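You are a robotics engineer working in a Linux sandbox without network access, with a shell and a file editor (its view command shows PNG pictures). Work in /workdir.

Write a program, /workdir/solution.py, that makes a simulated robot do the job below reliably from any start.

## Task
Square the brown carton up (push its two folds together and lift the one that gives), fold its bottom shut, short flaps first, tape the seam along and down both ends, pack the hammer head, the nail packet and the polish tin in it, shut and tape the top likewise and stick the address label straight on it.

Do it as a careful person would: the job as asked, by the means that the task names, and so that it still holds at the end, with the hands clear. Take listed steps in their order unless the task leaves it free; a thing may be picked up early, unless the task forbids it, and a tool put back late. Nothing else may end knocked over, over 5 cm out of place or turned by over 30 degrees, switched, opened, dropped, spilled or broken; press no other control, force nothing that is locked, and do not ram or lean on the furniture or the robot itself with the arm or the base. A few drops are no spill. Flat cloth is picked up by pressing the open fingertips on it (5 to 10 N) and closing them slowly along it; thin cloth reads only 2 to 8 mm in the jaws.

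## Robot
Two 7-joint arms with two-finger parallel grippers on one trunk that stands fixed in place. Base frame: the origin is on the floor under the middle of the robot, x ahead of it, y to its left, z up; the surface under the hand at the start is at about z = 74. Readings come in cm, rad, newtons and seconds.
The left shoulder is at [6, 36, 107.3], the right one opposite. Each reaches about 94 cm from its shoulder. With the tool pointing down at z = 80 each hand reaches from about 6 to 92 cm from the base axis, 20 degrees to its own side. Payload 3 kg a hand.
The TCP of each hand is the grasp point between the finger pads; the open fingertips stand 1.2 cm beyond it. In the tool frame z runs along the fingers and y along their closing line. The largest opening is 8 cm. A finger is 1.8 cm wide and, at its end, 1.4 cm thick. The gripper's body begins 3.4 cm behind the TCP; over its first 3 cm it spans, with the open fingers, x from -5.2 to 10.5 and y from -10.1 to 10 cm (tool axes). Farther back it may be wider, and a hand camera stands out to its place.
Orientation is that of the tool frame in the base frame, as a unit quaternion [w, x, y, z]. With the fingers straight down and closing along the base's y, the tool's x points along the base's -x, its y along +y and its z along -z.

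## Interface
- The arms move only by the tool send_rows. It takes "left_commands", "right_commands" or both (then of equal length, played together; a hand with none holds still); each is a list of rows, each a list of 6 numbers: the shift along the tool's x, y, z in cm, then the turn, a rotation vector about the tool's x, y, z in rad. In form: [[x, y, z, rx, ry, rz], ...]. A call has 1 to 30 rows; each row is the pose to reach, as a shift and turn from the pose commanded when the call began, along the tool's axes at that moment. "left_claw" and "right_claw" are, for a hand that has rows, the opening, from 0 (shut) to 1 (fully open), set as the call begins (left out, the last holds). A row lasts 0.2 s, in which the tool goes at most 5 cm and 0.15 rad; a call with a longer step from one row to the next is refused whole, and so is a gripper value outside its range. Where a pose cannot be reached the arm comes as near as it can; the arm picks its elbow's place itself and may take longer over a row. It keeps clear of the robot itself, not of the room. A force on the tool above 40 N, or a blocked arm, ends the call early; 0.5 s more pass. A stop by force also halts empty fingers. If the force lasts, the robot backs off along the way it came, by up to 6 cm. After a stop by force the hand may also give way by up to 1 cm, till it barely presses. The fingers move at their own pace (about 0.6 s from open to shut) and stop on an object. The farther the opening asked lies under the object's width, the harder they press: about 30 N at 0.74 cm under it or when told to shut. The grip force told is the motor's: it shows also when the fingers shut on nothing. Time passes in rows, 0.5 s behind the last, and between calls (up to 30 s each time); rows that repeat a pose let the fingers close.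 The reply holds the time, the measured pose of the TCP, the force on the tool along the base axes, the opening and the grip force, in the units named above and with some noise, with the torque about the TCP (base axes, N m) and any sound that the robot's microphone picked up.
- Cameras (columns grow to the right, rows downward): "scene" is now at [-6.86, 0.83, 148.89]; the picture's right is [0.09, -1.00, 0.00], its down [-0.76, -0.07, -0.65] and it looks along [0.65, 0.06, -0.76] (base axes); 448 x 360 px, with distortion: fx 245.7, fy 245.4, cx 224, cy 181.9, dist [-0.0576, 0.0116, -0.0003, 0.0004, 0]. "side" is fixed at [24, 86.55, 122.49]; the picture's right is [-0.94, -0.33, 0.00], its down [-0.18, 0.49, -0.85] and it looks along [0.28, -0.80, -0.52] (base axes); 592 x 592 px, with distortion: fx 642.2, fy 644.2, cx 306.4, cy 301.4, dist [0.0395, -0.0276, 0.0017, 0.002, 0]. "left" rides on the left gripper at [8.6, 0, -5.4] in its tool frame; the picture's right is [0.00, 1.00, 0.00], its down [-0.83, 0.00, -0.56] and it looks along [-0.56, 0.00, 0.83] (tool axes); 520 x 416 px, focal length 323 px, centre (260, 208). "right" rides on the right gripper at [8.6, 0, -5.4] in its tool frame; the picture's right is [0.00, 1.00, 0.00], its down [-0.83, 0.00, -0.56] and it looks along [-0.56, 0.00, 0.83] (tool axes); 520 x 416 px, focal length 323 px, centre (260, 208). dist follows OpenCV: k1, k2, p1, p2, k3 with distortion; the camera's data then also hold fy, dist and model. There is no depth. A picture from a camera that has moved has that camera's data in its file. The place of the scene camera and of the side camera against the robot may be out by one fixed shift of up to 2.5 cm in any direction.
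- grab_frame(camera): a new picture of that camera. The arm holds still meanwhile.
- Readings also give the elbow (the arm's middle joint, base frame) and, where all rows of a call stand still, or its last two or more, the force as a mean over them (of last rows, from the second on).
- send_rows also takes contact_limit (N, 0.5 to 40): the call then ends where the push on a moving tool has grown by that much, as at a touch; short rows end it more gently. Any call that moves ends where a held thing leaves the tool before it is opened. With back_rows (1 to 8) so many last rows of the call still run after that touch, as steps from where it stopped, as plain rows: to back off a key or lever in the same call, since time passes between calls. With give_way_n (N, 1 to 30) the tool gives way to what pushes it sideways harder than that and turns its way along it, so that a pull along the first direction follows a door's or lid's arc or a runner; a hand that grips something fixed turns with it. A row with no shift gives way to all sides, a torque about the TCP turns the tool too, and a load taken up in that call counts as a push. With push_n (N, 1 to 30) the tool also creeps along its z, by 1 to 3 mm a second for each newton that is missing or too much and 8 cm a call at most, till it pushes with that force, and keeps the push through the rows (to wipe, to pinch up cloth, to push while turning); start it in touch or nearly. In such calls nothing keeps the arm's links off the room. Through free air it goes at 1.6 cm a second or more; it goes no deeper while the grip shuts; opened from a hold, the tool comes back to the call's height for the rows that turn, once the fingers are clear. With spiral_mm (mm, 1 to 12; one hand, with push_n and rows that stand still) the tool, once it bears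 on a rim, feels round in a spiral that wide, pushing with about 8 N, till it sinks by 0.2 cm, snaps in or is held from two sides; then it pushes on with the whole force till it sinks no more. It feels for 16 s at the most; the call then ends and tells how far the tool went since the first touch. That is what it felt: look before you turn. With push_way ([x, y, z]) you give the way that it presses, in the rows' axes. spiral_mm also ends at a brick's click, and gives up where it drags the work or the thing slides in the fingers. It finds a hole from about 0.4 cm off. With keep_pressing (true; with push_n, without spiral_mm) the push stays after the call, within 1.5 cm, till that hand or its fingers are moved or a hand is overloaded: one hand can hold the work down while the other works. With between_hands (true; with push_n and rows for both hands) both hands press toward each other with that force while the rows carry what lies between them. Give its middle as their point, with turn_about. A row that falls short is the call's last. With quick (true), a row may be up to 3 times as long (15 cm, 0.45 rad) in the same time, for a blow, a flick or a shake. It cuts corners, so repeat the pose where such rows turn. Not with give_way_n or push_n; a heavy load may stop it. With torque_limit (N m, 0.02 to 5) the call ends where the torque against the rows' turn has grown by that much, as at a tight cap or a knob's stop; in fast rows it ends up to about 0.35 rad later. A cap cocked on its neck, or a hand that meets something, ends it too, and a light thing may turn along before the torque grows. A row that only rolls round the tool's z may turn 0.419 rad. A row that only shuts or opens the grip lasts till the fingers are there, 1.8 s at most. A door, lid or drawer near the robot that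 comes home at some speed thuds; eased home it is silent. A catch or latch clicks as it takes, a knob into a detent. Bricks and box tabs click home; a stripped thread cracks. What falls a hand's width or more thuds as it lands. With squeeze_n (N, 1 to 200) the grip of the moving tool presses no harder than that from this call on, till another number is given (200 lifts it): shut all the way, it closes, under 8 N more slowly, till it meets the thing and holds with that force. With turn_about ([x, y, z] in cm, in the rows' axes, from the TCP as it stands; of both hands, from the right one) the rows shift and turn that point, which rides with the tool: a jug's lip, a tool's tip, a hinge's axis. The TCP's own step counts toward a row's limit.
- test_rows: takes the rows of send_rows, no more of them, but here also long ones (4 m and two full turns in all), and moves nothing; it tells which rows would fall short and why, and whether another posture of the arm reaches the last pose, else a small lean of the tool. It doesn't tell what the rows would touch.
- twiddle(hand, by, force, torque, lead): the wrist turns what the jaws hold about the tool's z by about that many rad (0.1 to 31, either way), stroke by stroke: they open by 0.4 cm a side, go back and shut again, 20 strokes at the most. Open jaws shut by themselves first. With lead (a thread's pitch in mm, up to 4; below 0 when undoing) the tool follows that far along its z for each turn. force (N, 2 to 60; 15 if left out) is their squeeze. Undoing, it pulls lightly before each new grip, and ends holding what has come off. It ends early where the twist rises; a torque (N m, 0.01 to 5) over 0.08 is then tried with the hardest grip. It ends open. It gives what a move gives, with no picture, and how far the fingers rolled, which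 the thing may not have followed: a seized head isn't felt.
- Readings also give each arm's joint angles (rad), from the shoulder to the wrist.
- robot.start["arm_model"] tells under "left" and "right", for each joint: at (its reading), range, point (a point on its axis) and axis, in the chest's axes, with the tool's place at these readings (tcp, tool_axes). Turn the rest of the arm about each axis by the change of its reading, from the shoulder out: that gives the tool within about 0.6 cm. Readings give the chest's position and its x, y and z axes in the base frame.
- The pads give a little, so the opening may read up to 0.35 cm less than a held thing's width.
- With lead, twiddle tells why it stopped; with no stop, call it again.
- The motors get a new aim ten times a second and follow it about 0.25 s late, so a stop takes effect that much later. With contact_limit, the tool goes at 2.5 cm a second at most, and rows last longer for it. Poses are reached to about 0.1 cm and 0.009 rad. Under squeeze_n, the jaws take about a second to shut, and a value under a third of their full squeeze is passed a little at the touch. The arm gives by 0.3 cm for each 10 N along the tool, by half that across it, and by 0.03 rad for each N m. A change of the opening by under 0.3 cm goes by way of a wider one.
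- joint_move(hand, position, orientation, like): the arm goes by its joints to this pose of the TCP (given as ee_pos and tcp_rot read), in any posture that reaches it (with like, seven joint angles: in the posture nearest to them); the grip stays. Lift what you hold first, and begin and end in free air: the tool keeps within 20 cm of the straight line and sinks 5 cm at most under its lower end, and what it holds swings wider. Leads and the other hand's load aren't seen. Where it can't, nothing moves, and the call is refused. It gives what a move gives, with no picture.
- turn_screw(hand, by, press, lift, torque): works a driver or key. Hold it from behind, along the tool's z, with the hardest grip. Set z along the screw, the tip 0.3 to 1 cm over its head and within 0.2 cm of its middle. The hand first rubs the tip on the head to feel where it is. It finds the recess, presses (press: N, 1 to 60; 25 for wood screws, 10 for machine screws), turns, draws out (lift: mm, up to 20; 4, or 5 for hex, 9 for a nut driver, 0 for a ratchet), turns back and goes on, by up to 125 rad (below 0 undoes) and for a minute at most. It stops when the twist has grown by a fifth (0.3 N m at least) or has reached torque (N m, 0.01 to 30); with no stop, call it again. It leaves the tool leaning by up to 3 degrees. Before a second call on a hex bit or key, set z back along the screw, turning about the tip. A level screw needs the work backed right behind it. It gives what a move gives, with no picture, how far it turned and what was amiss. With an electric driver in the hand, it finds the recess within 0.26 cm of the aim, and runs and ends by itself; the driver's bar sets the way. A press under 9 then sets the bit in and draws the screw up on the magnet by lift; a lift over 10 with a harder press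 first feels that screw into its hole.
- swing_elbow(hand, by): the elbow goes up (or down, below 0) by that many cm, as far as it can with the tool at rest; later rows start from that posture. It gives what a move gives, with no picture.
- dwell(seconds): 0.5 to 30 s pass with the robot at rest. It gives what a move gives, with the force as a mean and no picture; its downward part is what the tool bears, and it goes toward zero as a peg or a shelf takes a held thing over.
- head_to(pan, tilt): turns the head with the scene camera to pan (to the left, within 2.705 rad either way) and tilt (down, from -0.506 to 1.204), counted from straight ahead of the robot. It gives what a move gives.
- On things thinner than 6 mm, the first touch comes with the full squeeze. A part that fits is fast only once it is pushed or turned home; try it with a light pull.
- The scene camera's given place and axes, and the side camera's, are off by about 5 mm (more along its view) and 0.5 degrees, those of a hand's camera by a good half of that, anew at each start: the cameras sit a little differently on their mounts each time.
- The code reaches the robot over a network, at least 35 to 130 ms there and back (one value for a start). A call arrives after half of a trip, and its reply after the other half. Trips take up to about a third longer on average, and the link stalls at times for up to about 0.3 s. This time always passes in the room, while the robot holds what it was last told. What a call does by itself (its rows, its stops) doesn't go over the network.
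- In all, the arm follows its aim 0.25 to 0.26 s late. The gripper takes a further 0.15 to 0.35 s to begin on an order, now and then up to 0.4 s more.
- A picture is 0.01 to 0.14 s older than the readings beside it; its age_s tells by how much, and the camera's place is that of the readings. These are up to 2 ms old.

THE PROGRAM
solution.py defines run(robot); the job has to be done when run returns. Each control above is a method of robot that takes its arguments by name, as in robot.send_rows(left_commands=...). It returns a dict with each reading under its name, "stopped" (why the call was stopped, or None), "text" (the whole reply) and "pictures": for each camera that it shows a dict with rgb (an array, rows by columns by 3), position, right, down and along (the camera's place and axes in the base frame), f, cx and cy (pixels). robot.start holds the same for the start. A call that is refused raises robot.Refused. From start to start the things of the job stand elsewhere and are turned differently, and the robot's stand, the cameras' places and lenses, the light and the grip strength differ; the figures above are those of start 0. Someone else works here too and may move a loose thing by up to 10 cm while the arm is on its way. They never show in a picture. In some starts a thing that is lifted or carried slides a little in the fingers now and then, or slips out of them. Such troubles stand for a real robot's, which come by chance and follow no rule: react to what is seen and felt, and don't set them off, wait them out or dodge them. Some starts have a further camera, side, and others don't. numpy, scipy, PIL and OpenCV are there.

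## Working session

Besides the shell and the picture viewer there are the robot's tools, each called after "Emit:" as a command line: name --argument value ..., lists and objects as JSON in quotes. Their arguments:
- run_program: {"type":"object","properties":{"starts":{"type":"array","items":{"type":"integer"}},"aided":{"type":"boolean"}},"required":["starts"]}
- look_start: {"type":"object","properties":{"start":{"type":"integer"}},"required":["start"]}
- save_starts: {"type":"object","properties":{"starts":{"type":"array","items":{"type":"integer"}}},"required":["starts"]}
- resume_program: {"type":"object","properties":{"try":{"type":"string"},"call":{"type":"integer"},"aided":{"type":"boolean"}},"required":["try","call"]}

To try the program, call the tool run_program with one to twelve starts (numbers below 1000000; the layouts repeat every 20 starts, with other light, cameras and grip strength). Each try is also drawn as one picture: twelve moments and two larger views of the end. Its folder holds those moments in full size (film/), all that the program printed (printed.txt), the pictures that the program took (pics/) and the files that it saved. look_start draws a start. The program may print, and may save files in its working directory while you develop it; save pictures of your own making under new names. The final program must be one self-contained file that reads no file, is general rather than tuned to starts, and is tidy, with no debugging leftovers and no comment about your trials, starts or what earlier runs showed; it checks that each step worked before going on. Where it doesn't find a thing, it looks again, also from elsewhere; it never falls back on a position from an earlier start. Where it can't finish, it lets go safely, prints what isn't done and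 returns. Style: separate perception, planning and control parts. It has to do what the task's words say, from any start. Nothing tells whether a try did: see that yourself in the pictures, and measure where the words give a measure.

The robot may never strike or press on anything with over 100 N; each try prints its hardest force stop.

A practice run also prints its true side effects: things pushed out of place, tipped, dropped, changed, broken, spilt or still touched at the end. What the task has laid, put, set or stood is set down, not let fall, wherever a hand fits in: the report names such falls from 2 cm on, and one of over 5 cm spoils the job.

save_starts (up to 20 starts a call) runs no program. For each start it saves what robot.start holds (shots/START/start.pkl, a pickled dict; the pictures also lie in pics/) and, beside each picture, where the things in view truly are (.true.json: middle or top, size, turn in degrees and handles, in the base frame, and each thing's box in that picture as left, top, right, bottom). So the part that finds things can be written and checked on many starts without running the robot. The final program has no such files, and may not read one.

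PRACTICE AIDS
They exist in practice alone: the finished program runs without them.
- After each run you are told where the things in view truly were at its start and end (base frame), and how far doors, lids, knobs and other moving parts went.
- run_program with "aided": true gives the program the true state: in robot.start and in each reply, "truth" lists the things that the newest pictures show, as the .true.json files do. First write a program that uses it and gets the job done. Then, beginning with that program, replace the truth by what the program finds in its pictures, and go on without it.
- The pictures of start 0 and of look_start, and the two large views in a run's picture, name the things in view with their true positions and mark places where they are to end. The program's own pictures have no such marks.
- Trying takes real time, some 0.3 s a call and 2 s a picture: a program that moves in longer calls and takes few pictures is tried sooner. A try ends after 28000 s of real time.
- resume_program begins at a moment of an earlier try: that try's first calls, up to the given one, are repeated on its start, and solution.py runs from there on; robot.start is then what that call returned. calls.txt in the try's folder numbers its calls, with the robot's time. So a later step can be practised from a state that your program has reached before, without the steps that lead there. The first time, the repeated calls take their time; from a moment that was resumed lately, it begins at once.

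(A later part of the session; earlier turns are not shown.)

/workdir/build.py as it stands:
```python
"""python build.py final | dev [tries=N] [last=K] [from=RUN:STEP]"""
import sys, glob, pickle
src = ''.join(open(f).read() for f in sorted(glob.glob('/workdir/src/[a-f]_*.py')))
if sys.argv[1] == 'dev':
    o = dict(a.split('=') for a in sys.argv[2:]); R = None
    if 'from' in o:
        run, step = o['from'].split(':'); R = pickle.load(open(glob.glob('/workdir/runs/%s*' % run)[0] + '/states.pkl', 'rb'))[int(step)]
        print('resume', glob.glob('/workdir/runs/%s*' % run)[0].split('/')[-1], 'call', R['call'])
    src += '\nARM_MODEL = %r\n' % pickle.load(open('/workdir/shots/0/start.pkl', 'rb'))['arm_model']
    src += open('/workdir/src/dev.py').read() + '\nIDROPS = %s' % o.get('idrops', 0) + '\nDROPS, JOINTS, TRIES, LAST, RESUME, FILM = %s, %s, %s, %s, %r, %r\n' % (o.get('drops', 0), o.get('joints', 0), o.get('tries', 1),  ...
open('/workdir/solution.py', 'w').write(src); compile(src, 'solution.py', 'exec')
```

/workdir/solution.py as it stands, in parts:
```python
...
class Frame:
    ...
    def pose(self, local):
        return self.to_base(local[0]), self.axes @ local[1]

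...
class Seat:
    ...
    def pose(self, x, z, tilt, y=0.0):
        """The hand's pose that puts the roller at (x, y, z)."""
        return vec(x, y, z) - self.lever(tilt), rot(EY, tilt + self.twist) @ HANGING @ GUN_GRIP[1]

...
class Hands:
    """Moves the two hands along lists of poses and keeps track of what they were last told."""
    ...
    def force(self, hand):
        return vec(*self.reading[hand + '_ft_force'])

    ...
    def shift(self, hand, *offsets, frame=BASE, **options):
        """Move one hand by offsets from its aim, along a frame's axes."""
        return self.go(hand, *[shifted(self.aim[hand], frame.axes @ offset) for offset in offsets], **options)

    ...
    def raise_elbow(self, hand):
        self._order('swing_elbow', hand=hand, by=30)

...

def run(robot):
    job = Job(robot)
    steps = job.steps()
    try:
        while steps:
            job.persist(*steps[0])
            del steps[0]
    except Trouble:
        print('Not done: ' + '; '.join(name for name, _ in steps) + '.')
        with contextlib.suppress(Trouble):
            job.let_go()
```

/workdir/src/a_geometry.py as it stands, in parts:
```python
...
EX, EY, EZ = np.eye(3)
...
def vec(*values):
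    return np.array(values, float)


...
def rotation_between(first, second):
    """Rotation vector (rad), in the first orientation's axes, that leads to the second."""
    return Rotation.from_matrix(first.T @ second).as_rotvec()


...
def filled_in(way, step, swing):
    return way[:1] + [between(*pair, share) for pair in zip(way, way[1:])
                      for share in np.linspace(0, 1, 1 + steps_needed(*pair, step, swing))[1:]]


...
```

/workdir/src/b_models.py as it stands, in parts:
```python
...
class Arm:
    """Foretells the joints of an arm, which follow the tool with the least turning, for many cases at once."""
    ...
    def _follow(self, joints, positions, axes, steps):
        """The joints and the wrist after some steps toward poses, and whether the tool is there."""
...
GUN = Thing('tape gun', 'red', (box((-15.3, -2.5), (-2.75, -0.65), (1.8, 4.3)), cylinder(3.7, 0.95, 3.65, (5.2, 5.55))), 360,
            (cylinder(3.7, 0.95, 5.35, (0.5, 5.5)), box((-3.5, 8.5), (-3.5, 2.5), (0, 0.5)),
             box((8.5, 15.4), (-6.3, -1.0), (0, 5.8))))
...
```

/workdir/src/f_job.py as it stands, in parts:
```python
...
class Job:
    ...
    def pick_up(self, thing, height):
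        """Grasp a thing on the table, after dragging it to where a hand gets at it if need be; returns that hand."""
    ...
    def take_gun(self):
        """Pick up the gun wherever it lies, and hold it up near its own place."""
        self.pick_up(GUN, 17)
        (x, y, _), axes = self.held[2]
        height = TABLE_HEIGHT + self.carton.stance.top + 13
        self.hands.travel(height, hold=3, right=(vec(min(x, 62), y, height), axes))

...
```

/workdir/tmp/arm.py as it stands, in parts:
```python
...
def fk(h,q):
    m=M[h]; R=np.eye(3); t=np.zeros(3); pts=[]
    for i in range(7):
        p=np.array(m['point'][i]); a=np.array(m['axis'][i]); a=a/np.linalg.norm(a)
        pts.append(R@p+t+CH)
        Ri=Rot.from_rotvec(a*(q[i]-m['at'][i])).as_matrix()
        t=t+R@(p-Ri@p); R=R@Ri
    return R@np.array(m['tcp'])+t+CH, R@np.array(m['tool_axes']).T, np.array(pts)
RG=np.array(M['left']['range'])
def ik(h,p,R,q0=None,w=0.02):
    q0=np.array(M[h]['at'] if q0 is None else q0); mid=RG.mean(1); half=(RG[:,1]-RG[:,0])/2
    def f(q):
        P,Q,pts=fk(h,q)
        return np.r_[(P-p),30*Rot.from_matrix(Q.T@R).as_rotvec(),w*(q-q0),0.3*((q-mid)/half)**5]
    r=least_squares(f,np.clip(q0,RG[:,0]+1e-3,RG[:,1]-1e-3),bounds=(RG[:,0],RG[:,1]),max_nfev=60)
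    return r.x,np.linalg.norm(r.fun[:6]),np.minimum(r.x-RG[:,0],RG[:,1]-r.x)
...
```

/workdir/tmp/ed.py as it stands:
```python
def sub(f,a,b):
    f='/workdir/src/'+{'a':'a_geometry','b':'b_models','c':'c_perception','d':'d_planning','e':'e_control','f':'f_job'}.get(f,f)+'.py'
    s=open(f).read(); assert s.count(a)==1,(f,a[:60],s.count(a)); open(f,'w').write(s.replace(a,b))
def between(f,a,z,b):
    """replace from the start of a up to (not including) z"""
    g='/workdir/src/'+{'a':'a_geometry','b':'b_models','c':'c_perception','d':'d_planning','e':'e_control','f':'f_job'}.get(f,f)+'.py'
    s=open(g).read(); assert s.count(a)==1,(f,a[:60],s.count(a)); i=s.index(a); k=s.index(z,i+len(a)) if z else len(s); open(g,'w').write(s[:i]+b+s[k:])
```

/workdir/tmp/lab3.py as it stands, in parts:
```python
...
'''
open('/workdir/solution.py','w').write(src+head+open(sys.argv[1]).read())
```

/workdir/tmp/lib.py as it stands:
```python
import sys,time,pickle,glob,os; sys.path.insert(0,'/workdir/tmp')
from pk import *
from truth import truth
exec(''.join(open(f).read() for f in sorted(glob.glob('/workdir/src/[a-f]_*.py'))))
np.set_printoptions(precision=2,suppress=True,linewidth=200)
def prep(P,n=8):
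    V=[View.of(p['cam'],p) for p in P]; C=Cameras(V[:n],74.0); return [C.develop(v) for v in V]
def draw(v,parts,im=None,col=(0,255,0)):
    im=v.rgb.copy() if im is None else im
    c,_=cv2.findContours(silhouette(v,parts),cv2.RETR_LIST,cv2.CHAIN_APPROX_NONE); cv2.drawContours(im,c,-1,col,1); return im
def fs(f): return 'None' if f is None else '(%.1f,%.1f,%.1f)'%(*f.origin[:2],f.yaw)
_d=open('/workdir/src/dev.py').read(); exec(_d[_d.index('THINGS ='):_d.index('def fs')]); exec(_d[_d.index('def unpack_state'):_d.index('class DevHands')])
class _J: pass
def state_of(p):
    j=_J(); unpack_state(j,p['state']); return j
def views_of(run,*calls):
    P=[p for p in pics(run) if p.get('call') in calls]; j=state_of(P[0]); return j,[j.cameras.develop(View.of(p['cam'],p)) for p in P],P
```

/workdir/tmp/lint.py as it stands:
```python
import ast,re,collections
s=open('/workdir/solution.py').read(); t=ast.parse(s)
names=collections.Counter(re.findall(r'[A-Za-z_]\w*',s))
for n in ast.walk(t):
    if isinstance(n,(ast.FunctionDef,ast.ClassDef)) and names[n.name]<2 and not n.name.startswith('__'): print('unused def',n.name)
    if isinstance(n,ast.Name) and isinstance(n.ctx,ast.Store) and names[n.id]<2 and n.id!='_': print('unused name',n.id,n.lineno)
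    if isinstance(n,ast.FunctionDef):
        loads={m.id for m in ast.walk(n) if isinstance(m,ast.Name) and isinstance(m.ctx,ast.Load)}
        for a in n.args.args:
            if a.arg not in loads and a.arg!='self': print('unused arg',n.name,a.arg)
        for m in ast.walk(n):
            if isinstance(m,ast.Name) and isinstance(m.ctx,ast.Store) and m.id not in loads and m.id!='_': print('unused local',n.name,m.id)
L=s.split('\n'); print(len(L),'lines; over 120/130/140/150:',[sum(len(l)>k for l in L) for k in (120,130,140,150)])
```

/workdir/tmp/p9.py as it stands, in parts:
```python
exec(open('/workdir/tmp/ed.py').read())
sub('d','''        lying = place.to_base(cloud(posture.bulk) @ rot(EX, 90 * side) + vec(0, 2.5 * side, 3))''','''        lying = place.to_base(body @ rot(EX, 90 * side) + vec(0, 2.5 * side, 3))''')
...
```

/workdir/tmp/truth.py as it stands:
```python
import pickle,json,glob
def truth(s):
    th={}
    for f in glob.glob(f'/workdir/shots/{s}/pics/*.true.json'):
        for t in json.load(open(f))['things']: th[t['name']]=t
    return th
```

```bash
cd /workdir; sed -n 1,50p src/d_planning.py; sed -n 415,576p src/d_planning.py
```

```text
# ======================================================================================================
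# Planning: poses in the carton's frame, unless a function says otherwise
# ======================================================================================================

LYING_PLACE, STANDING_PLACE = vec(0, -3, 0), vec(4, -3, 0)      # from where the carton lay flat
HEADROOM, CARRY_HEIGHT = 9.0, 15.0
# Viewpoints for both hands: x, y from the middle, z, heading, tilt.
SURVEY = ((42, 26, 46, 0, 0), (48, 22, 46, 0, 12), (44, 30, 42, 55, 36), (66, 28, 45, 105, 25))
SECOND_SURVEY = ((44, 46, 44, 10, 14), (62, 42, 46, 20, 22), (40, 21, 50, 25, 22))
PACKING = {HAMMER: (3.5, 2.7, 0), PACKET: (3.3, -2.0, 0), TIN: (-4.0, -0.5, 180)}   # x, y and yaw of the hand


def viewpoint(eye, heading, tilt):
    """Pose that puts the hand's camera at eye, looking toward a heading at a tilt from the vertical."""
    axes = rot(EZ, heading) @ rot(EY, CAMERA_TILT - tilt) @ upright()
    return np.asarray(eye, float) - axes @ CAMERA_AT, axes


def survey_poses(x, aside, z, heading, tilt):
    return {hand: viewpoint((x, side * aside, z), -side * heading, tilt) for hand, side in SIDE.items()}


def lookout_frame(site):
    return Frame(np.maximum(site.origin, (47, -np.inf, 0)))


def lookout_poses():
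    """Two views from opposite corners that show all four walls."""
    return {hand: viewpoint(eye, bearing(-eye), 42) for hand, eye in (('left', vec(-9, 24, 37)), ('right', vec(13, -24, 37)))}


def end_viewpoints(stance):
    """The left hand's view of the far end and the right hand's view of the near end."""
    eyes = {hand: vec(21 * side, 17 * side, stance.top + 19) for hand, side in SIDE.items()}
    return {hand: viewpoint(eyes[hand], bearing(END * SIDE[hand] * EX - eyes[hand]), tilt)
            for hand, tilt in (('left', 22), ('right', 36))}


def easiest_yaw(hand, pose):
    """The yaw at which the wrist is in the middle of its range, for a pose's place and tilt (base frame)."""
    tilt = np.linalg.norm(tilt_and_yaw(pose[1])[0])
    return bearing(pose[0] - SHOULDER[hand]) - SIDE[hand] * np.interp(tilt, (20, 55), (43, -10))


def wrist_turn(hand, pose):
    return wrap(tilt_and_yaw(pose[1])[1] - easiest_yaw(hand, pose))


    turning_places = [goal.origin + (x, y, 0) for x in range(-6, 9, 2) for y in range(-8, 9, 2)]
    detours = [frames([start, Frame(place, start.yaw), Frame(place, goal.yaw), goal]) for place in turning_places]
    way = min([frames([start, goal])] + detours, key=lambda way: sum(map(hardship, way)))
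    return way, np.vstack([frame.to_base(cloud(FLAT.parts, 2.0)) for frame in way])


def sliding_poses(turn, height):
    """Both hands on the flat carton, placed so that they keep side by side while it turns."""
    line = BASE.moved(turn=turn / 2)
    return {hand: line.pose(tip_at((0, side * 9, height), upright(-side * 90))) for hand, side in SIDE.items()}


def grasp_width(thing):
    return thing.size[1] if thing in ITEMS else GUN_HANDLE


def grasp_opening(thing):
    return min(grasp_width(thing) + 2.4, FULL_OPENING)


def overlooking(thing, pose, height):
    """The pose from which a hand sees a thing before it goes down to a pose."""
    return pose[0] + height * EZ, pose[1] if thing in ITEMS else upright(tilt_and_yaw(pose[1])[1])


def plan_grasps(thing, places, obstacles, arms, spare=0.0):
    """For each place of a thing, the hand and its pose (base frame) for lifting it there with room to spare (cm), or None."""
    turns, pose = range(0, 360, 30 if thing is TIN else 180), (vec(0, 0, thing.size[2] - 0.4), upright())
    if thing not in ITEMS:
        turns, pose, arms = (0,), GUN_GRIP if thing is GUN else FLIPPED_GRIP, {'right': arms['right']}
    frames, points = [place.moved(turn=turn) for place in places for turn in turns], hand_points(pose, grasp_opening(thing))
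    room = np.array([obstacles.clearance(frame.to_base(points)) for frame in frames])
    options = [[] for _ in places]
    for hand, arm in arms.items():
        reach = ease(arm, frames, [shifted(pose, 16 * EZ), pose], obstacles)
        for k in np.flatnonzero((room > 0.5 + spare) & (reach > 0.35 + 0.3 * spare)):
            merit = min(room[k], 1.5) + 0.5 * min(reach[k], 2) + 0.01 * SIDE[hand] * frames[k].origin[1]
            options[k // len(turns)].append((merit, hand, frames[k].pose(pose)))
    return [max(found, key=lambda option: option[0])[1:] if found else None for found in options]


def fingertips_down(axes):
    """The pose in which the lowest part of the nearly shut fingertips is at the origin."""
    corners = box((-TIP_HALF, TIP_HALF), (-FINGER - DRAG_OPENING / 2, FINGER + DRAG_OPENING / 2), (TIP_REACH,)) @ axes.T
    return -corners[corners[:, 2] < corners[:, 2].min() + 0.01].mean(axis=0), axes


def top_points(thing, place, obstacles):
    """Points on a thing's top, first those near its middle that leave room for the fingertips."""
    points = box((0, -0.33, 0.33), (0, -0.25, 0.25), (1,)) * thing.size if thing in ITEMS else thing.size[None] * EZ
    room = np.minimum(obstacles.distances(place.to_base(points)), 2.8)
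    return points[np.argsort(0.1 * np.abs(points).sum(axis=1) - room)]


class Dragging:
    """Finds ways of moving a thing with the fingertips at points of its frame: the hand, its pose (base frame), the shift."""

    def __init__(self, thing, place, obstacles, arms, *points):
        self.thing, self.place, self.obstacles, self.arms, self.holds = thing, place, obstacles, arms, []
        for point in points:
            if len(self.holds) < 12:
                self.holds += [hold[1:] for hold in sorted(self._holds_at(point), key=lambda hold: hold[0])]

    def to_where(self, table, good):
        """A short way to a place that good(places) accepts, well away from the table's edges if that can be, or None."""
        def inside(shift):
            return inside_table(table, self.place.origin + shift)

        body = self.place.to_base(cloud(self.thing.bulk))
        needed = min(self.obstacles.clearance(body), 1.0) - 0.05
        shifts = [distance * vec(cos(heading), sin(heading), 0)
                  for distance in (*range(3, 27, 2), 29, 33) for heading in range(0, 360, 15)]
        shifts = [shift for shift in shifts if inside(shift) > 5 and self._room(body, shift) > needed]
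        shifts.sort(key=lambda shift: round(np.linalg.norm(shift) - 4 * min(inside(shift), 12)))
        places = [Frame(self.place.origin + shift, self.place.yaw) for shift in shifts]
        return self.by(itertools.compress(shifts, good(places))) if places else None

    def by(self, shifts):
        """The way for the first of some shifts that a hand can make, or None."""
        for shift, (hand, pose, room) in itertools.product(shifts, self.holds):
            if (self._room(hand_points(pose, DRAG_OPENING), shift) > room - 0.05
                    and ease(self.arms[hand], [BASE], [pose, shifted(pose, shift)], self.obstacles)[0] > 0.35):
                return hand, pose, shift
        return None

    def _holds_at(self, point):
        """The ways of putting the fingertips at a point, each as its awkwardness, the hand, its pose and its room."""
        frames = [self.place.moved(point, turn) for turn in range(0, 360, 30)]
        itself = Obstacles(self.place.place(self.thing.bulk))
        for hand, tilt in itertools.product(self.arms, DRAG_TILTS):
            pose = fingertips_down(rot(tilt, 1.0) @ upright())
            for frame, easy in zip(frames, ease(self.arms[hand], frames, [shifted(pose, 14 * EZ), pose], self.obstacles)):
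                points = hand_points(frame.pose(pose), DRAG_OPENING)
                needed = np.interp(np.linalg.norm(points - frame.origin, axis=1), (3, 6), (-0.3, 1.0))
                room = min(self.obstacles.clearance(points), points[:, 2].min() - TABLE_HEIGHT, 0.75)
                if easy > 0.35 and room > 0.35 and np.all(itself.distances(points) > needed):
                    facing = (self.thing is GUN) * 2 * cos(frame.yaw - self.place.yaw)
                    yield np.linalg.norm(tilt) / 30 - min(easy, 2) - 10 * room + facing, hand, frame.pose(pose), room

    def _room(self, points, shift):
        shares = np.linspace(0, 1, 2 + int(np.linalg.norm(shift) / 2))
        return min(self.obstacles.clearance(points + share * shift) for share in shares)


def plan_freeing(posture, place, obstacles, table, arms):
    """A drag that takes a dropped gun to where a hand can lift it or else out into the open. None if there is no such drag."""
    def room(frame):
        return min(obstacles.clearance(frame.to_base(body)), inside_table(table, frame.origin) - 5)

    body, dragging = cloud(posture.bulk, 2.5), Dragging(posture, place, obstacles, arms, posture.size[2] * EZ)
    wishes = [lambda places: plan_grasps(posture, places, obstacles, arms, 0.9)] if posture in FLAT_POSTURES else []
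    wishes += [lambda places, wanted=wanted: [room(frame) > wanted for frame in places]
               for wanted in (8, 5, 2) if room(place) < wanted - 1.5]
    return next(filter(None, (dragging.to_where(table, wish) for wish in wishes)), None)


def plan_toppling(posture, place, obstacles, table, arms):
    """A rising push against the tape that tips the gun off its edge, onto its plate if there is room on that side. Or None."""
    def push(side):
        lying = place.to_base(body @ rot(EX, 90 * side) + vec(0, 2.5 * side, 3))
        if inside_table(table, place.to_base(11 * side * EY)) < 0 or obstacles.clearance(lying) < 1:
            return None
        beside = vec(0, -5.5 * side, posture.size[2] - 3)
        return Dragging(posture, place, obstacles, arms, beside).by([place.axes @ (0, 8.5 * side, 3.6)])

    body, to_plate = cloud(posture.bulk), np.sign(posture.others[0][:, 1].mean())
    body = body[Obstacles(posture.bulk).distances(body) < 0.7]
    return push(to_plate) or push(-to_plate)


def plan_turning(posture, place, obstacles, table, arms):
    """A push against the handle or the nose that turns a gun which lies flat, if possible toward an easier grasp. Or None."""
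    def push(side, end):
        turned, tangent = place.moved(turn=40 * side), side * np.cross(EZ, unit(end))
        if inside_table(table, turned.origin) < 4 or obstacles.clearance(turned.to_base(cloud(posture.bulk))) < 0:
            return None
        return Dragging(posture, place, obstacles, arms, end - 5 * tangent + EZ).by([place.axes @ (14 * tangent - 3 * unit(end))])

    ends = [part.mean(axis=0) * (1, 1, 0) + x * EX for part, x in ((posture.parts[0], -4), (posture.others[-1], 1.5))]
    easier = -np.sign(wrist_turn('right', place.pose(FLIPPED_GRIP)))
    return next(filter(None, (push(side, end) for side in (easier, -easier) for end in ends)), None)


def laying_way():
    """In the frame where the gun is to lie: the hand that it hangs from sets its nose on the table and lays it on its plate."""
    return [(vec(14.7 - 4 * cos(pitch), GUN_GRIP[0][1], 0) + rot(EY, pitch) @ vec(-23.5, 0, 3.1) + 4.5 * sin(pitch) * EZ,
             lean(EX, np.interp(pitch, (0, 50), (20, 50)), True)) for pitch in range(80, -1, -8)]


def plan_laying(near, obstacles, table, arms):
    """A frame near another, where the right hand can lay the hanging gun down and take it up again, or None."""
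    way, body = laying_way(), cloud(GUN.bulk, 2.5)
    space = thinned(np.vstack([1.2 * body, *[hand_points(pose, 4) for pose in way[::5]]]))
    frames = [near.moved((x, y, 0), turn) for x, y, turn in box(range(-16, 17, 4), range(-16, 17, 4), range(-180, 180, 30))]
    frames = [frame for frame in frames
              if inside_table(table, frame.origin) > 9 and inside_table(table, frame.to_base(ROLLER)) > 6
              and obstacles.clearance(frame.to_base(space)) > 1.5]
    if frames:
        graspable = np.array([grasp is not None for grasp in plan_grasps(GUN, frames, obstacles, arms, 0.9)])
        reachable = ease(arms['right'], frames, [shifted(way[0], 18 * EZ), *way], obstacles) > 0.8
        frames = list(itertools.compress(frames, graspable & reachable))
    return min(frames, key=lambda frame: frame.gap(near) + 0.1 * abs(frame.yaw - near.yaw), default=None)
```

```bash
cd /workdir; cat > tmp/w1.py <<'E'
exec(open('/workdir/tmp/lib.py').read())
from arm import fk,ik,M,RG
A=Arm(M['right'],vec(0,0,107.3)); print(RG)
def follow(q,way,st=4.5):
    q=np.array([q],float)
    for p,r in filled_in(way,st,0.14):
        q,_,ok=A._follow(q,p[None],r[None],20)
    return q[0]
for q in ([-0.3,0.4,0.2,2.5,-2.1,0.02,1.8],[-0.1,0.4,0.2,2.5,-1.9,0.07,1.8],[-0.5,0.5,0.5,2.7,0.7,-0.2,-1.2]):
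    p,r,_=fk('right',q); print('start',p)
    print(' up     ',follow(q,[(p,r),(p+20.3*EZ,r)]))
    for dx in (6,10,14):
        print(' slant',dx,follow(q,[(p,r),(p+7*EZ,r),(p+20.3*EZ+dx*EX,r)]))
# joint move deviation
for qw in ([-1.9,0.9,2.0,2.8,-1.1,0.9,0.8],[-2.6,0.5,2.7,2.9,-0.4,0.5,0.3]):
  for dx in (0,10,16):
    p,r,_=fk('right',qw); q1=follow(qw,[(p,r),(p+dx*EX,r)]); p=p+dx*EX
    q2,e,_=ik('right',p,r,Arm.EASY)
    d=[fk('right',q1+(q2-q1)*t) for t in np.linspace(0,1,11)]
    print(dx,q1,q2,'dev',max(np.linalg.norm(x[0]-p) for x in d),'sink',min(x[0][2]-p[2] for x in d),max(np.linalg.norm(rotation_between(x[1],r)) for x in d))
E
python tmp/w1.py
```

```text
[[-2.86  2.86]
 [-1.73  1.73]
 [-2.86  2.86]
 [ 0.1   3.04]
 [-2.86  2.86]
 [-0.58  3.12]
 [-3.65  2.08]]
start [ 45.05 -30.89  77.53]
 up      [-0.03 -0.43  0.19  2.87  0.15  0.44 -0.15]
 slant 6 [-0.21 -0.25  0.35  2.69  0.18  0.43 -0.19]
 slant 10 [-0.37 -0.13  0.48  2.56  0.14  0.44 -0.17]
 slant 14 [-0.49 -0.01  0.58  2.43  0.02  0.45 -0.09]
start [ 45.18 -23.37  77.59]
 up      [ 0.09 -0.38  0.26  2.81  0.09  0.43  0.11]
 slant 6 [-0.11 -0.2   0.4   2.64  0.08  0.42  0.07]
 slant 10 [-0.22 -0.09  0.49  2.52  0.01  0.44  0.09]
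 slant 14 [-0.3   0.03  0.54  2.39 -0.1   0.46  0.15]
start [ 44.68 -38.66  74.17]
 up      [-0.28 -0.32  0.23  2.82  0.36  0.52 -0.8 ]
 slant 6 [-0.22 -0.14  0.15  2.64  0.26  0.5  -0.71]
 slant 10 [-0.17 -0.03  0.11  2.52  0.22  0.52 -0.68]
 slant 14 [-0.14  0.07  0.08  2.39  0.19  0.55 -0.65]
0 [-1.9  0.9  2.   2.8 -1.1  0.9  0.8] [-0.89 -1.06  1.2   2.78  1.23  1.07 -0.78] dev 19.131026253538135 sink -13.099004739018824 0.8557247331471403
10 [-1.58  0.74  1.73  2.51 -1.05  0.83  0.72] [-0.07 -0.14  0.26  2.59  0.13  0.47 -0.1 ] dev 14.766250609113452 sink -13.160719206104872 0.39644003384501136
16 [-1.36  0.72  1.55  2.32 -1.01  0.83  0.65] [ 0.09  0.02  0.07  2.4   0.06  0.5  -0.06] dev 12.928349582018775 sink -11.785112483151835 0.31786782116095763
0 [-2.6  0.5  2.7  2.9 -0.4  0.5  0.3] [-0.7  -0.76  1.01  2.84  0.98  0.76 -0.65] dev 19.25559528845324 sink -16.10496170569195 0.6052360649383176
10 [-2.43  0.18  2.55  2.61 -0.18  0.45  0.11] [-0.13 -0.16  0.29  2.61  0.13  0.45 -0.11] dev 7.289031990622191 sink -6.973924833696174 0.15516356492689204
16 [-2.35 -0.02  2.48  2.42  0.06  0.48 -0.08] [ 0.07  0.01  0.06  2.42  0.04  0.48 -0.06] dev 0.6762531131680138 sink 2.2592428223333627e-05 0.012772252855686514
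```

```bash
cd /workdir; cat > tmp/mkprobe.py <<'E'
import sys,glob
src=''.join(open(f).read() for f in sorted(glob.glob('/workdir/src/[a-f]_*.py')))
src=src[:src.index('def run(robot):')]
open('/workdir/solution.py','w').write(src+open(sys.argv[1]).read())
E
cat > tmp/pr1.py <<'E'
def run(robot):
    h = Hands(robot)
    def tell(t): print(t, np.round(h.pose('right')[0],1), np.round(h.reading['right_joint angles'],2), np.round(h.force('left'),1), h.reading['time_s'])
    tell('start')
    for k in range(5):
        h.shift('right', 4*EZ, step=1.0); tell('up')
    h.shift('right', 16*EX); tell('out')
    h.raise_elbow('right'); tell('elbow')
E
python tmp/mkprobe.py tmp/pr1.py
```

```text
(no output)
```

Emit:
resume_program --try "097_start313" --call 311

```text
start 313: the program ran to its end; ended at 888 s after 7 calls; force stops 0; side effects: order carton back top is still touched; order carton front top is still touched; order gun is still touched; picture: runs/103_start313/film.png
truly, at the start (base frame, cm): brown carton middle [43.8, 7.4, 74.2], turned -115.0 degrees; hammer head middle [30.0, 27.4, 75.5], turned 92.0 degrees; brown carton inside top [40.2, 9.0, 81.3], turned -115.0 degrees; nail packet middle [33.5, 43.0, 75.4], turned -155.0 degrees; polish tin middle [26.4, -21.0, 75.6], turned -164.0 degrees; address label middle [46.4, 30.7, 81.5], turned -84.0 degrees; label feeder middle [50.2, 31.2, 77.7], turned -84.0 degrees; brown carton back wall middle [37.9, -5.3, 75.1], turned to 178.0 degrees (shut 90.0, open 0.0); brown carton back top flap middle [45.3, -8.7, 75.1], turned to 0.0 degrees (shut 90.0, open 0.0); brown carton back bottom flap middle [30.5, -1.9, 75.1], turned to 0.0 degrees (shut 90.0, open 0.0); brown carton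 right bottom flap middle [29.6, -4.8, 74.4], turned to -0.0 degrees (shut 90.0, open 0.0); brown carton front top flap middle [51.1, 3.9, 74.2], turned to 0.0 degrees (shut 90.0, open 0.0); brown carton left wall middle [45.0, 10.1, 74.8], turned to 2.0 degrees (shut 90.0, open 0.0); brown carton left top flap middle [52.0, 6.8, 74.8], turned to 0.0 degrees (shut 90.0, open 0.0); brown carton front bottom flap middle [36.4, 10.8, 74.2], turned to 0.0 degrees (shut 90.0, open 0.0); brown carton left bottom flap middle [38.0, 13.4, 74.8], turned to 0.0 degrees (shut 90.0, open 0.0)
truly, at the end (base frame, cm): brown carton middle [46.4, 2.2, 78.7], turned -166.0 degrees; address label middle [46.4, 30.7, 81.5], turned -84.0 degrees; brown carton right top flap middle [37.9, 7.7, 82.9], turned to 90.0 degrees (shut 90.0, open 0.0); red tape gun middle [63.1, -26.5, 97.0], turned 10.0 degrees; brown carton right wall middle [34.5, 6.7, 78.7], turned to 87.5 degrees (shut 90.0, open 0.0); brown carton back top flap middle [43.2, 12.5, 83.3], turned to 90.3 degrees (shut 90.0, open 0.0); brown carton front top flap middle [45.5, 5.6, 83.3], turned to 90.3 degrees (shut 90.0, open 0.0); brown carton back wall middle [42.4, 16.0, 78.7], turned to 92.5 degrees (shut 90.0, open 0.0); brown carton left top flap middle [50.9, 10.5, 82.9], turned to 90.0 degrees (shut 90.0, open 0.0); brown carton left wall middle [54.3, 11.5, 78.7], turned to 87.5 degrees (shut 90.0, open 0.0); label feeder middle [50.2, 31.2, 77.7], turned -84.0 degrees; leaflet middle [77.1, -5.7, 87.3], turned -93.0 degrees
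truly, parts that move: brown carton back wall turns from 90 (shut) to 0 (open) degrees: 178 at the start, 92.5 to 178 on the way, 92.5 at the end; brown carton back top flap turns from 90 (shut) to 0 (open) degrees: 0 at the start, 0 to 90.3 on the way, 90.3 at the end; brown carton back bottom flap turns from 90 (shut) to 0 (open) degrees: 0 at the start, 0 to 0 on the way, 0 at the end; brown carton right bottom flap turns from 90 (shut) to 0 (open) degrees: -0 at the start, -0 to -0 on the way, -0 at the end; brown carton front top flap turns from 90 (shut) to 0 (open) degrees: 0 at the start, 0 to 90.3 on the way, 90.3 at the end; brown carton left wall turns from 90 (shut) to 0 (open) degrees: 2 at the start, 2 to 87.5 on the way, 87.5 at the end; brown carton left top flap turns from 90 (shut) to 0 (open) degrees: 0 at the start, 0 to 90 on the way, 90 at the end; brown carton front bottom flap turns from 90 (shut) to 0 (open) degrees: 0 at the start, 0 to 0 on the way, 0 at the end
start [ 43.6 -28.7  76.1] [-0.29  0.44  0.24  2.51 -2.08  0.04  1.82] [-3.6  0.3 15.2] 876.2
up [ 43.5 -28.8  80.2] [-0.14  0.27  0.07  2.63 -1.75 -0.03  1.51] [-1.7  0.6 17.5] 877.9
up [ 43.5 -28.8  84.1] [-0.33  0.07  0.33  2.85 -0.83 -0.02  0.66] [-3.9  0.8 16. ] 880.4
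up [ 43.6 -28.8  88.2] [-0.39 -0.15  0.7   2.91  0.49  0.13 -0.33] [-3.1  2.4 16.1] 882.9
up [ 43.5 -28.7  92. ] [-0.32 -0.32  0.65  2.9   0.55  0.3  -0.35] [-2.7  1.4 16.3] 884.4
up [ 43.5 -28.7  96.1] [-0.3  -0.47  0.6   2.88  0.53  0.48 -0.35] [-2.9  1.6 16.8] 886.0
out [ 59.5 -28.8  96.2] [-0.59  0.06  0.71  2.4  -0.06  0.46  0.  ] [-3.1  0.9 16.6] 887.6
elbow [ 59.5 -28.8  96.2] [-0.58  0.06  0.71  2.4  -0.06  0.46  0.  ] [-1.6  1.9 16.6] 888.4
```

```bash
cd /workdir; cat > tmp/pr1.py <<'E'
def run(robot):
    h = Hands(robot)
    def tell(t): print(t, np.round(h.pose('right')[0],1), np.round(h.reading['right_joint angles'],2), np.round(h.force('left'),1), h.reading['time_s'])
    tell('start')
    h.shift('right', 14*EZ, step=1.0); tell('up')
    h.shift('right', 6.4*EZ); tell('up')
    h.raise_elbow('right'); tell('elbow')
E
python tmp/mkprobe.py tmp/pr1.py
```

```text
(no output)
```

Emit:
resume_program --try "097_start313" --call 311

```text
start 313: the program ran to its end; ended at 882 s after 3 calls; force stops 0; side effects: order carton back top is still touched; order carton front top is still touched; order gun is still touched; picture: runs/104_start313/film.png
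truly, at the start (base frame, cm): brown carton middle [43.8, 7.4, 74.2], turned -115.0 degrees; hammer head middle [30.0, 27.4, 75.5], turned 92.0 degrees; brown carton inside top [40.2, 9.0, 81.3], turned -115.0 degrees; nail packet middle [33.5, 43.0, 75.4], turned -155.0 degrees; polish tin middle [26.4, -21.0, 75.6], turned -164.0 degrees; address label middle [46.4, 30.7, 81.5], turned -84.0 degrees; label feeder middle [50.2, 31.2, 77.7], turned -84.0 degrees; brown carton back wall middle [37.9, -5.3, 75.1], turned to 178.0 degrees (shut 90.0, open 0.0); brown carton back top flap middle [45.3, -8.7, 75.1], turned to 0.0 degrees (shut 90.0, open 0.0); brown carton back bottom flap middle [30.5, -1.9, 75.1], turned to 0.0 degrees (shut 90.0, open 0.0); brown carton right bottom flap middle [29.6, -4.8, 74.4], turned to -0.0 degrees (shut 90.0, open 0.0); brown carton front top flap middle [51.1, 3.9, 74.2], turned to 0.0 degrees (shut 90.0, open 0.0); brown carton left wall middle [45.0, 10.1, 74.8], turned to 2.0 degrees (shut 90.0, open 0.0); brown carton left top flap middle [52.0, 6.8, 74.8], turned to 0.0 degrees (shut 90.0, open 0.0); brown carton front bottom flap middle [36.4, 10.8, 74.2], turned to 0.0 degrees (shut 90.0, open 0.0); brown carton left bottom flap middle [38.0, 13.4, 74.8], turned to 0.0 degrees (shut 90.0, open 0.0)
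truly, at the end (base frame, cm): brown carton middle [46.4, 2.2, 78.7], turned -166.0 degrees; address label middle [46.4, 30.7, 81.5], turned -84.0 degrees; brown carton right top flap middle [37.9, 7.7, 82.9], turned to 90.0 degrees (shut 90.0, open 0.0); red tape gun middle [47.0, -26.4, 97.2], turned 10.0 degrees; brown carton right wall middle [34.5, 6.7, 78.7], turned to 87.5 degrees (shut 90.0, open 0.0); brown carton back top flap middle [43.2, 12.5, 83.3], turned to 90.3 degrees (shut 90.0, open 0.0); brown carton front top flap middle [45.5, 5.6, 83.3], turned to 90.3 degrees (shut 90.0, open 0.0); brown carton back wall middle [42.4, 16.0, 78.7], turned to 92.5 degrees (shut 90.0, open 0.0); brown carton left top flap middle [50.8, 10.5, 82.9], turned to 90.0 degrees (shut 90.0, open 0.0); brown carton left wall middle [54.3, 11.5, 78.7], turned to 87.5 degrees (shut 90.0, open 0.0); label feeder middle [50.2, 31.2, 77.7], turned -84.0 degrees; leaflet middle [77.1, -5.7, 87.3], turned -93.0 degrees
truly, parts that move: brown carton back wall turns from 90 (shut) to 0 (open) degrees: 178 at the start, 92.5 to 178 on the way, 92.5 at the end; brown carton back top flap turns from 90 (shut) to 0 (open) degrees: 0 at the start, 0 to 90.3 on the way, 90.3 at the end; brown carton back bottom flap turns from 90 (shut) to 0 (open) degrees: 0 at the start, 0 to 0 on the way, 0 at the end; brown carton right bottom flap turns from 90 (shut) to 0 (open) degrees: -0 at the start, -0 to -0 on the way, -0 at the end; brown carton front top flap turns from 90 (shut) to 0 (open) degrees: 0 at the start, 0 to 90.3 on the way, 90.3 at the end; brown carton left wall turns from 90 (shut) to 0 (open) degrees: 2 at the start, 2 to 87.5 on the way, 87.5 at the end; brown carton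 left top flap turns from 90 (shut) to 0 (open) degrees: 0 at the start, 0 to 90 on the way, 90 at the end; brown carton front bottom flap turns from 90 (shut) to 0 (open) degrees: 0 at the start, 0 to 0 on the way, 0 at the end
start [ 43.6 -28.7  76.1] [-0.29  0.44  0.24  2.51 -2.08  0.04  1.82] [-3.6  0.3 15.2] 876.2
up [ 43.5 -28.7  90.2] [-0.41 -0.25  0.75  2.9   0.57  0.23 -0.37] [-2.3  0.6 17.4] 879.9
up [ 43.5 -28.8  96.4] [-0.35 -0.5   0.66  2.87  0.57  0.51 -0.37] [-3.3  1.4 16. ] 881.1
elbow [ 43.5 -28.8  96.4] [-0.3  -0.48  0.59  2.88  0.51  0.49 -0.33] [-2.6  0.  16.8] 882.4
```

```bash
cd /workdir; python - <<'E'
exec(open('/workdir/tmp/ed.py').read())
sub('f',"""        self.pick_up(GUN, 17)
        (x, y, _), axes""","""        self.pick_up(GUN, 17)
        self.hands.shift('right', 14 * EZ, step=1.0)    # slowly, since the joints of a nearly straight wrist have far to turn
        (x, y, _), axes""")
E
python build.py final; python tmp/lint.py; cat runs/097_start315/printed.txt; sed -n 395,465p runs/097_start315/calls.txt | tr '\n' ';'; ls runs/097_start315/film; cat tmp/pk.py
```

```text
2325 lines; over 120/130/140/150: [95, 0, 0, 0]
Trying to square the carton up: the fingers do not meet the hammer head.
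Trying to shut and tape the top: a move was stopped (stopped in row 11 (right hand): the held thing left the tool; the commanded pose is now the measured one).
Trying to shut and tape the top: a move was stopped (stopped in row 30 (right hand): the force on the tool passed its limit at 43 N (the readings are from after the stop); the commanded pose is now the measured one).
395 1016.8 s send_rows;396 1016.9 s grab_frame;397 1016.9 s grab_frame;398 1019.9 s send_rows;399 1020.0 s grab_frame;400 1020.0 s grab_frame;401 1023.0 s send_rows;402 1023.0 s grab_frame;403 1023.1 s grab_frame;404 1026.7 s send_rows;405 1026.7 s grab_frame;406 1026.8 s grab_frame;407 1029.1 s send_rows;408 1029.2 s grab_frame;409 1029.2 s grab_frame;410 1032.2 s send_rows;411 1032.3 s grab_frame;412 1032.3 s grab_frame;413 1041.2 s send_rows;414 1042.5 s send_rows;415 1045.1 s send_rows;416 1047.0 s send_rows;417 1051.8 s send_rows;418 1058.2 s send_rows;419 1065.0 s send_rows;420 1067.1 s send_rows;421 1073.7 s send_rows;422 1075.0 s send_rows;423 1077.6 s send_rows;424 1079.2 s send_rows;425 1080.8 s send_rows;426 1084.4 s send_rows;427 1084.5 s grab_frame;428 1084.6 s grab_frame;429 1091.8 s send_rows;430 1091.8 s grab_frame;431 1091.9 s grab_frame;432 1093.7 s send_rows;433 1093.7 s grab_frame;434 1093.8 s grab_frame;435 1096.8 s send_rows;436 1096.8 s grab_frame;437 1096.9 s grab_frame;438 1099.8 s send_rows;439 1099.9 s grab_frame;440 1100.0 s grab_frame;441 1103.5 s send_rows;442 1103.6 s grab_frame;443 1103.6 s grab_frame;444 1106.0 s send_rows;445 1106.0 s grab_frame;446 1106.1 s grab_frame;447 1109.1 s send_rows;448 1109.1 s grab_frame;449 1109.2 s grab_frame;450 1117.7 s send_rows;451 1119.3 s send_rows;452 1121.9 s send_rows;453 1123.8 s send_rows;454 1128.6 s send_rows;455 1135.0 s send_rows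;456 1141.7 s send_rows;457 1144.5 s send_rows;458 1148.0 s send_rows;459 1149.9 s send_rows;460 1151.5 s send_rows;461 1155.8 s send_rows;462 1155.9 s grab_frame;463 1156.0 s grab_frame;464 1157.7 s send_rows;465 1157.8 s grab_frame;00_0s.png
01_65s.png
02_98s.png
03_159s.png
04_231s.png
05_319s.png
06_461s.png
07_573s.png
08_811s.png
09_1122s.png
10_1245s.png
11_1405s.png
import pickle,glob,cv2,numpy as np,sys,json,os
def load(f):
    d=json.load(open(f[:-4]+'.json')); d={k:np.array(v) if isinstance(v,list) else v for k,v in d.items()}; d['rgb']=cv2.imread(f)[...,::-1].copy(); d['name']=f; d['cam']=f[:-4].split('_')[-1]; return d
def pics(run):
    """hand-camera pictures of a run in order; with stage/truth when the harness saved them"""
    r=glob.glob('/workdir/runs/%s*'%run)[0]
    P=[load(f) for f in sorted(glob.glob(r+'/pics/*.png'),key=lambda f:(int(f.split('/')[-1].split('_')[0]),f)) if 'left' in f or 'right' in f]
    if os.path.exists(r+'/shots.pkl'):
        M=pickle.load(open(r+'/shots.pkl','rb'))
        for p,m in zip(P[::-1],M[::-1]): p.update(m)
    return P
def mont(ims,cols,sc=1,names=None,out='/workdir/tmp/m.png'):
    h=max(i.shape[0] for i in ims); w=max(i.shape[1] for i in ims); T=[]
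    for k,i in enumerate(ims):
        t=np.zeros((h,w,3),np.uint8); t[:i.shape[0],:i.shape[1]]=i[...,::-1] if i.ndim==3 else i[...,None]
        t=cv2.resize(t,None,fx=sc,fy=sc,interpolation=cv2.INTER_CUBIC if sc>1 else cv2.INTER_AREA)
        if names: cv2.putText(t,names[k],(3,14),0,0.45,(0,255,255),1)
        T.append(t)
    while len(T)%cols: T.append(T[0]*0)
    cv2.imwrite(out,np.vstack([np.hstack(T[i:i+cols]) for i in range(0,len(T),cols)]))
def show(P,cols,sc): mont([p['rgb'] for p in P],cols,sc,['%s %s %s'%(p['name'].split('/')[-3][:3],p.get('call',p['name'].split('/')[-1][:-4]),p.get('stage','')) for p in P])
```

```bash
cd /workdir; ls runs/097_start315/pics | grep png | tail -75 | tr '\n' ' '; sed -n 118,166p src/b_models.py
```

```text
392_left.png 393_right.png 395_left.png 396_right.png 406_right.png 408_left.png 409_right.png 411_left.png 412_right.png 414_left.png 415_right.png 417_left.png 418_right.png 420_left.png 421_right.png 423_left.png 424_right.png 426_left.png 427_right.png 437_right.png 439_left.png 440_right.png 442_left.png 443_right.png 445_left.png 446_right.png 448_left.png 449_right.png 451_left.png 452_right.png 454_left.png 455_right.png 457_left.png 458_right.png 474_left.png 475_right.png 477_left.png 478_right.png 480_left.png 481_right.png 483_left.png 484_right.png 486_left.png 487_right.png 489_left.png 490_right.png 492_left.png 493_right.png 495_left.png 496_right.png 510_left.png 511_right.png 513_left.png 514_right.png 516_left.png 517_right.png 519_left.png 520_right.png 522_left.png 523_right.png 525_left.png 526_right.png 528_left.png 529_right.png 543_right.png 545_right.png 588_right.png 591_left.png 592_right.png 594_left.png 595_right.png 597_left.png 606_left.png 625_left.png 626_right.png GUN = Thing('tape gun', 'red',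 (box((-15.3, -2.5), (-2.75, -0.65), (1.8, 4.3)), cylinder(3.7, 0.95, 3.65, (5.2, 5.55))), 360,
            (cylinder(3.7, 0.95, 5.35, (0.5, 5.5)), box((-3.5, 8.5), (-3.5, 2.5), (0, 0.5)),
             box((8.5, 15.4), (-6.3, -1.0), (0, 5.8))))


def tumbled_gun(roll, pitch, handle_borne=True):
    """The gun as it may lie after a fall, with the middle of its tape over the origin."""
    handle, hub, tape, plate, nose = (part @ (rot(EY, -pitch) @ rot(EX, roll)).T for part in GUN.bulk)
    origin = vec(*tape.mean(axis=0)[:2], np.vstack([hub, tape] + [handle] * handle_borne)[:, 2].min())
    return replace(GUN, parts=(handle - origin, tape - origin), others=(plate - origin, nose - origin))


FLIPPED, ON_TAPE, ON_ROLLER = tumbled_gun(180, 3.5), tumbled_gun(-90, 21), tumbled_gun(90, 7)
OVER_EDGE = tumbled_gun(-90, 36, handle_borne=False)       # on its tape, with the handle hanging over the table's edge
FALLEN, FLAT_POSTURES = (FLIPPED, ON_TAPE, ON_ROLLER, OVER_EDGE), (GUN, FLIPPED)
FEEDER = Thing('label feeder', 'grey', (box((-5.3, 5.7), (-5.9, 5.9), (0, 7.4)),), 90,
               (box((-8.4, -5), (-3.2, 3.2), (6.8, 7.5)),))
LABEL = Thing('address label', 'white', (box((-4.55, 4.55), (-2.9, 2.9), (0, 0.01)),), 180)
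LEAFLET = Thing('leaflet', 'white',
                (np.array([(x, y, z) for x, z in ((0, 0.5), (16, 28.5), (20, 0)) for y in (-20.6, 20.6)]),), 360)
ITEMS = (HAMMER, PACKET, TIN)

FEEDER_TOP, LABEL_ON_FEEDER = 7.5, -3.75
GUN_HANDLE = 2.2
# The hand leans back until its camera lies on the handle, since the gun would sag that far in a weak grip.
GUN_GRIP = vec(-4.0, -1.7, 2.15), rot(EY, -13.5) @ upright()
FLIPPED_GRIP = vec(-16.6, 2.65, 2.0), upright()
ROLLER, ROLLER_RADIUS = vec(14.15, -5.05, 2.9), 1.2

# The carton. Flat or lying, its frame has x along the folds, the bottom toward -x and the short upper panel toward +y.
# Standing, x runs along the seam. A flap's angle is 0 in line with its wall and 90 when shut.
LENGTH, WIDTH, FLAP, CARD = 20.0, 14.0, 7.0, 0.35
END, FLANK = LENGTH / 2 + CARD, WIDTH / 2 + CARD
TUBE_HALF, FLAT_HALF = 11.6, (LENGTH + WIDTH) / 2
FLAT = Thing('brown carton', 'card', (box((-TUBE_HALF, TUBE_HALF), (-3, FLAT_HALF), (0, 0.35)),
                                      box((-TUBE_HALF, TUBE_HALF), (-FLAT_HALF, 3), (0.9, 1.25)),
                                      box((-11.2, 11.2), (-FLAT_HALF, FLAT_HALF), (0.2, 0.9))), 180)


OPEN, SPREAD, AJAR, SHUT = (0, 0, 0), (-95, -95, 0), (50, 50, 88), (90, 90, 90)
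LYING_STATES = ((4,), (30,), (60,), (84,))


@dataclass(frozen=True)
class Stance:
    """Heights on the standing carton."""
    middle: float
    short_hinge: float
    long_hinge: float
```

View /workdir/runs/097_start315/film/09_1122s.png

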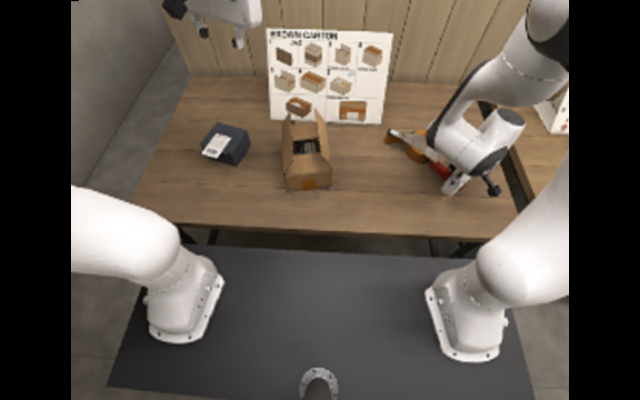

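```bash
cd /workdir; python build.py final; cp solution.py bak/solution_105.py; rm -rf bak/src_105; cp -r src bak/src_105; df -h /workdir | tail -1
```

```text
/dev/vda        252G  3.6G   78G   5% /
```

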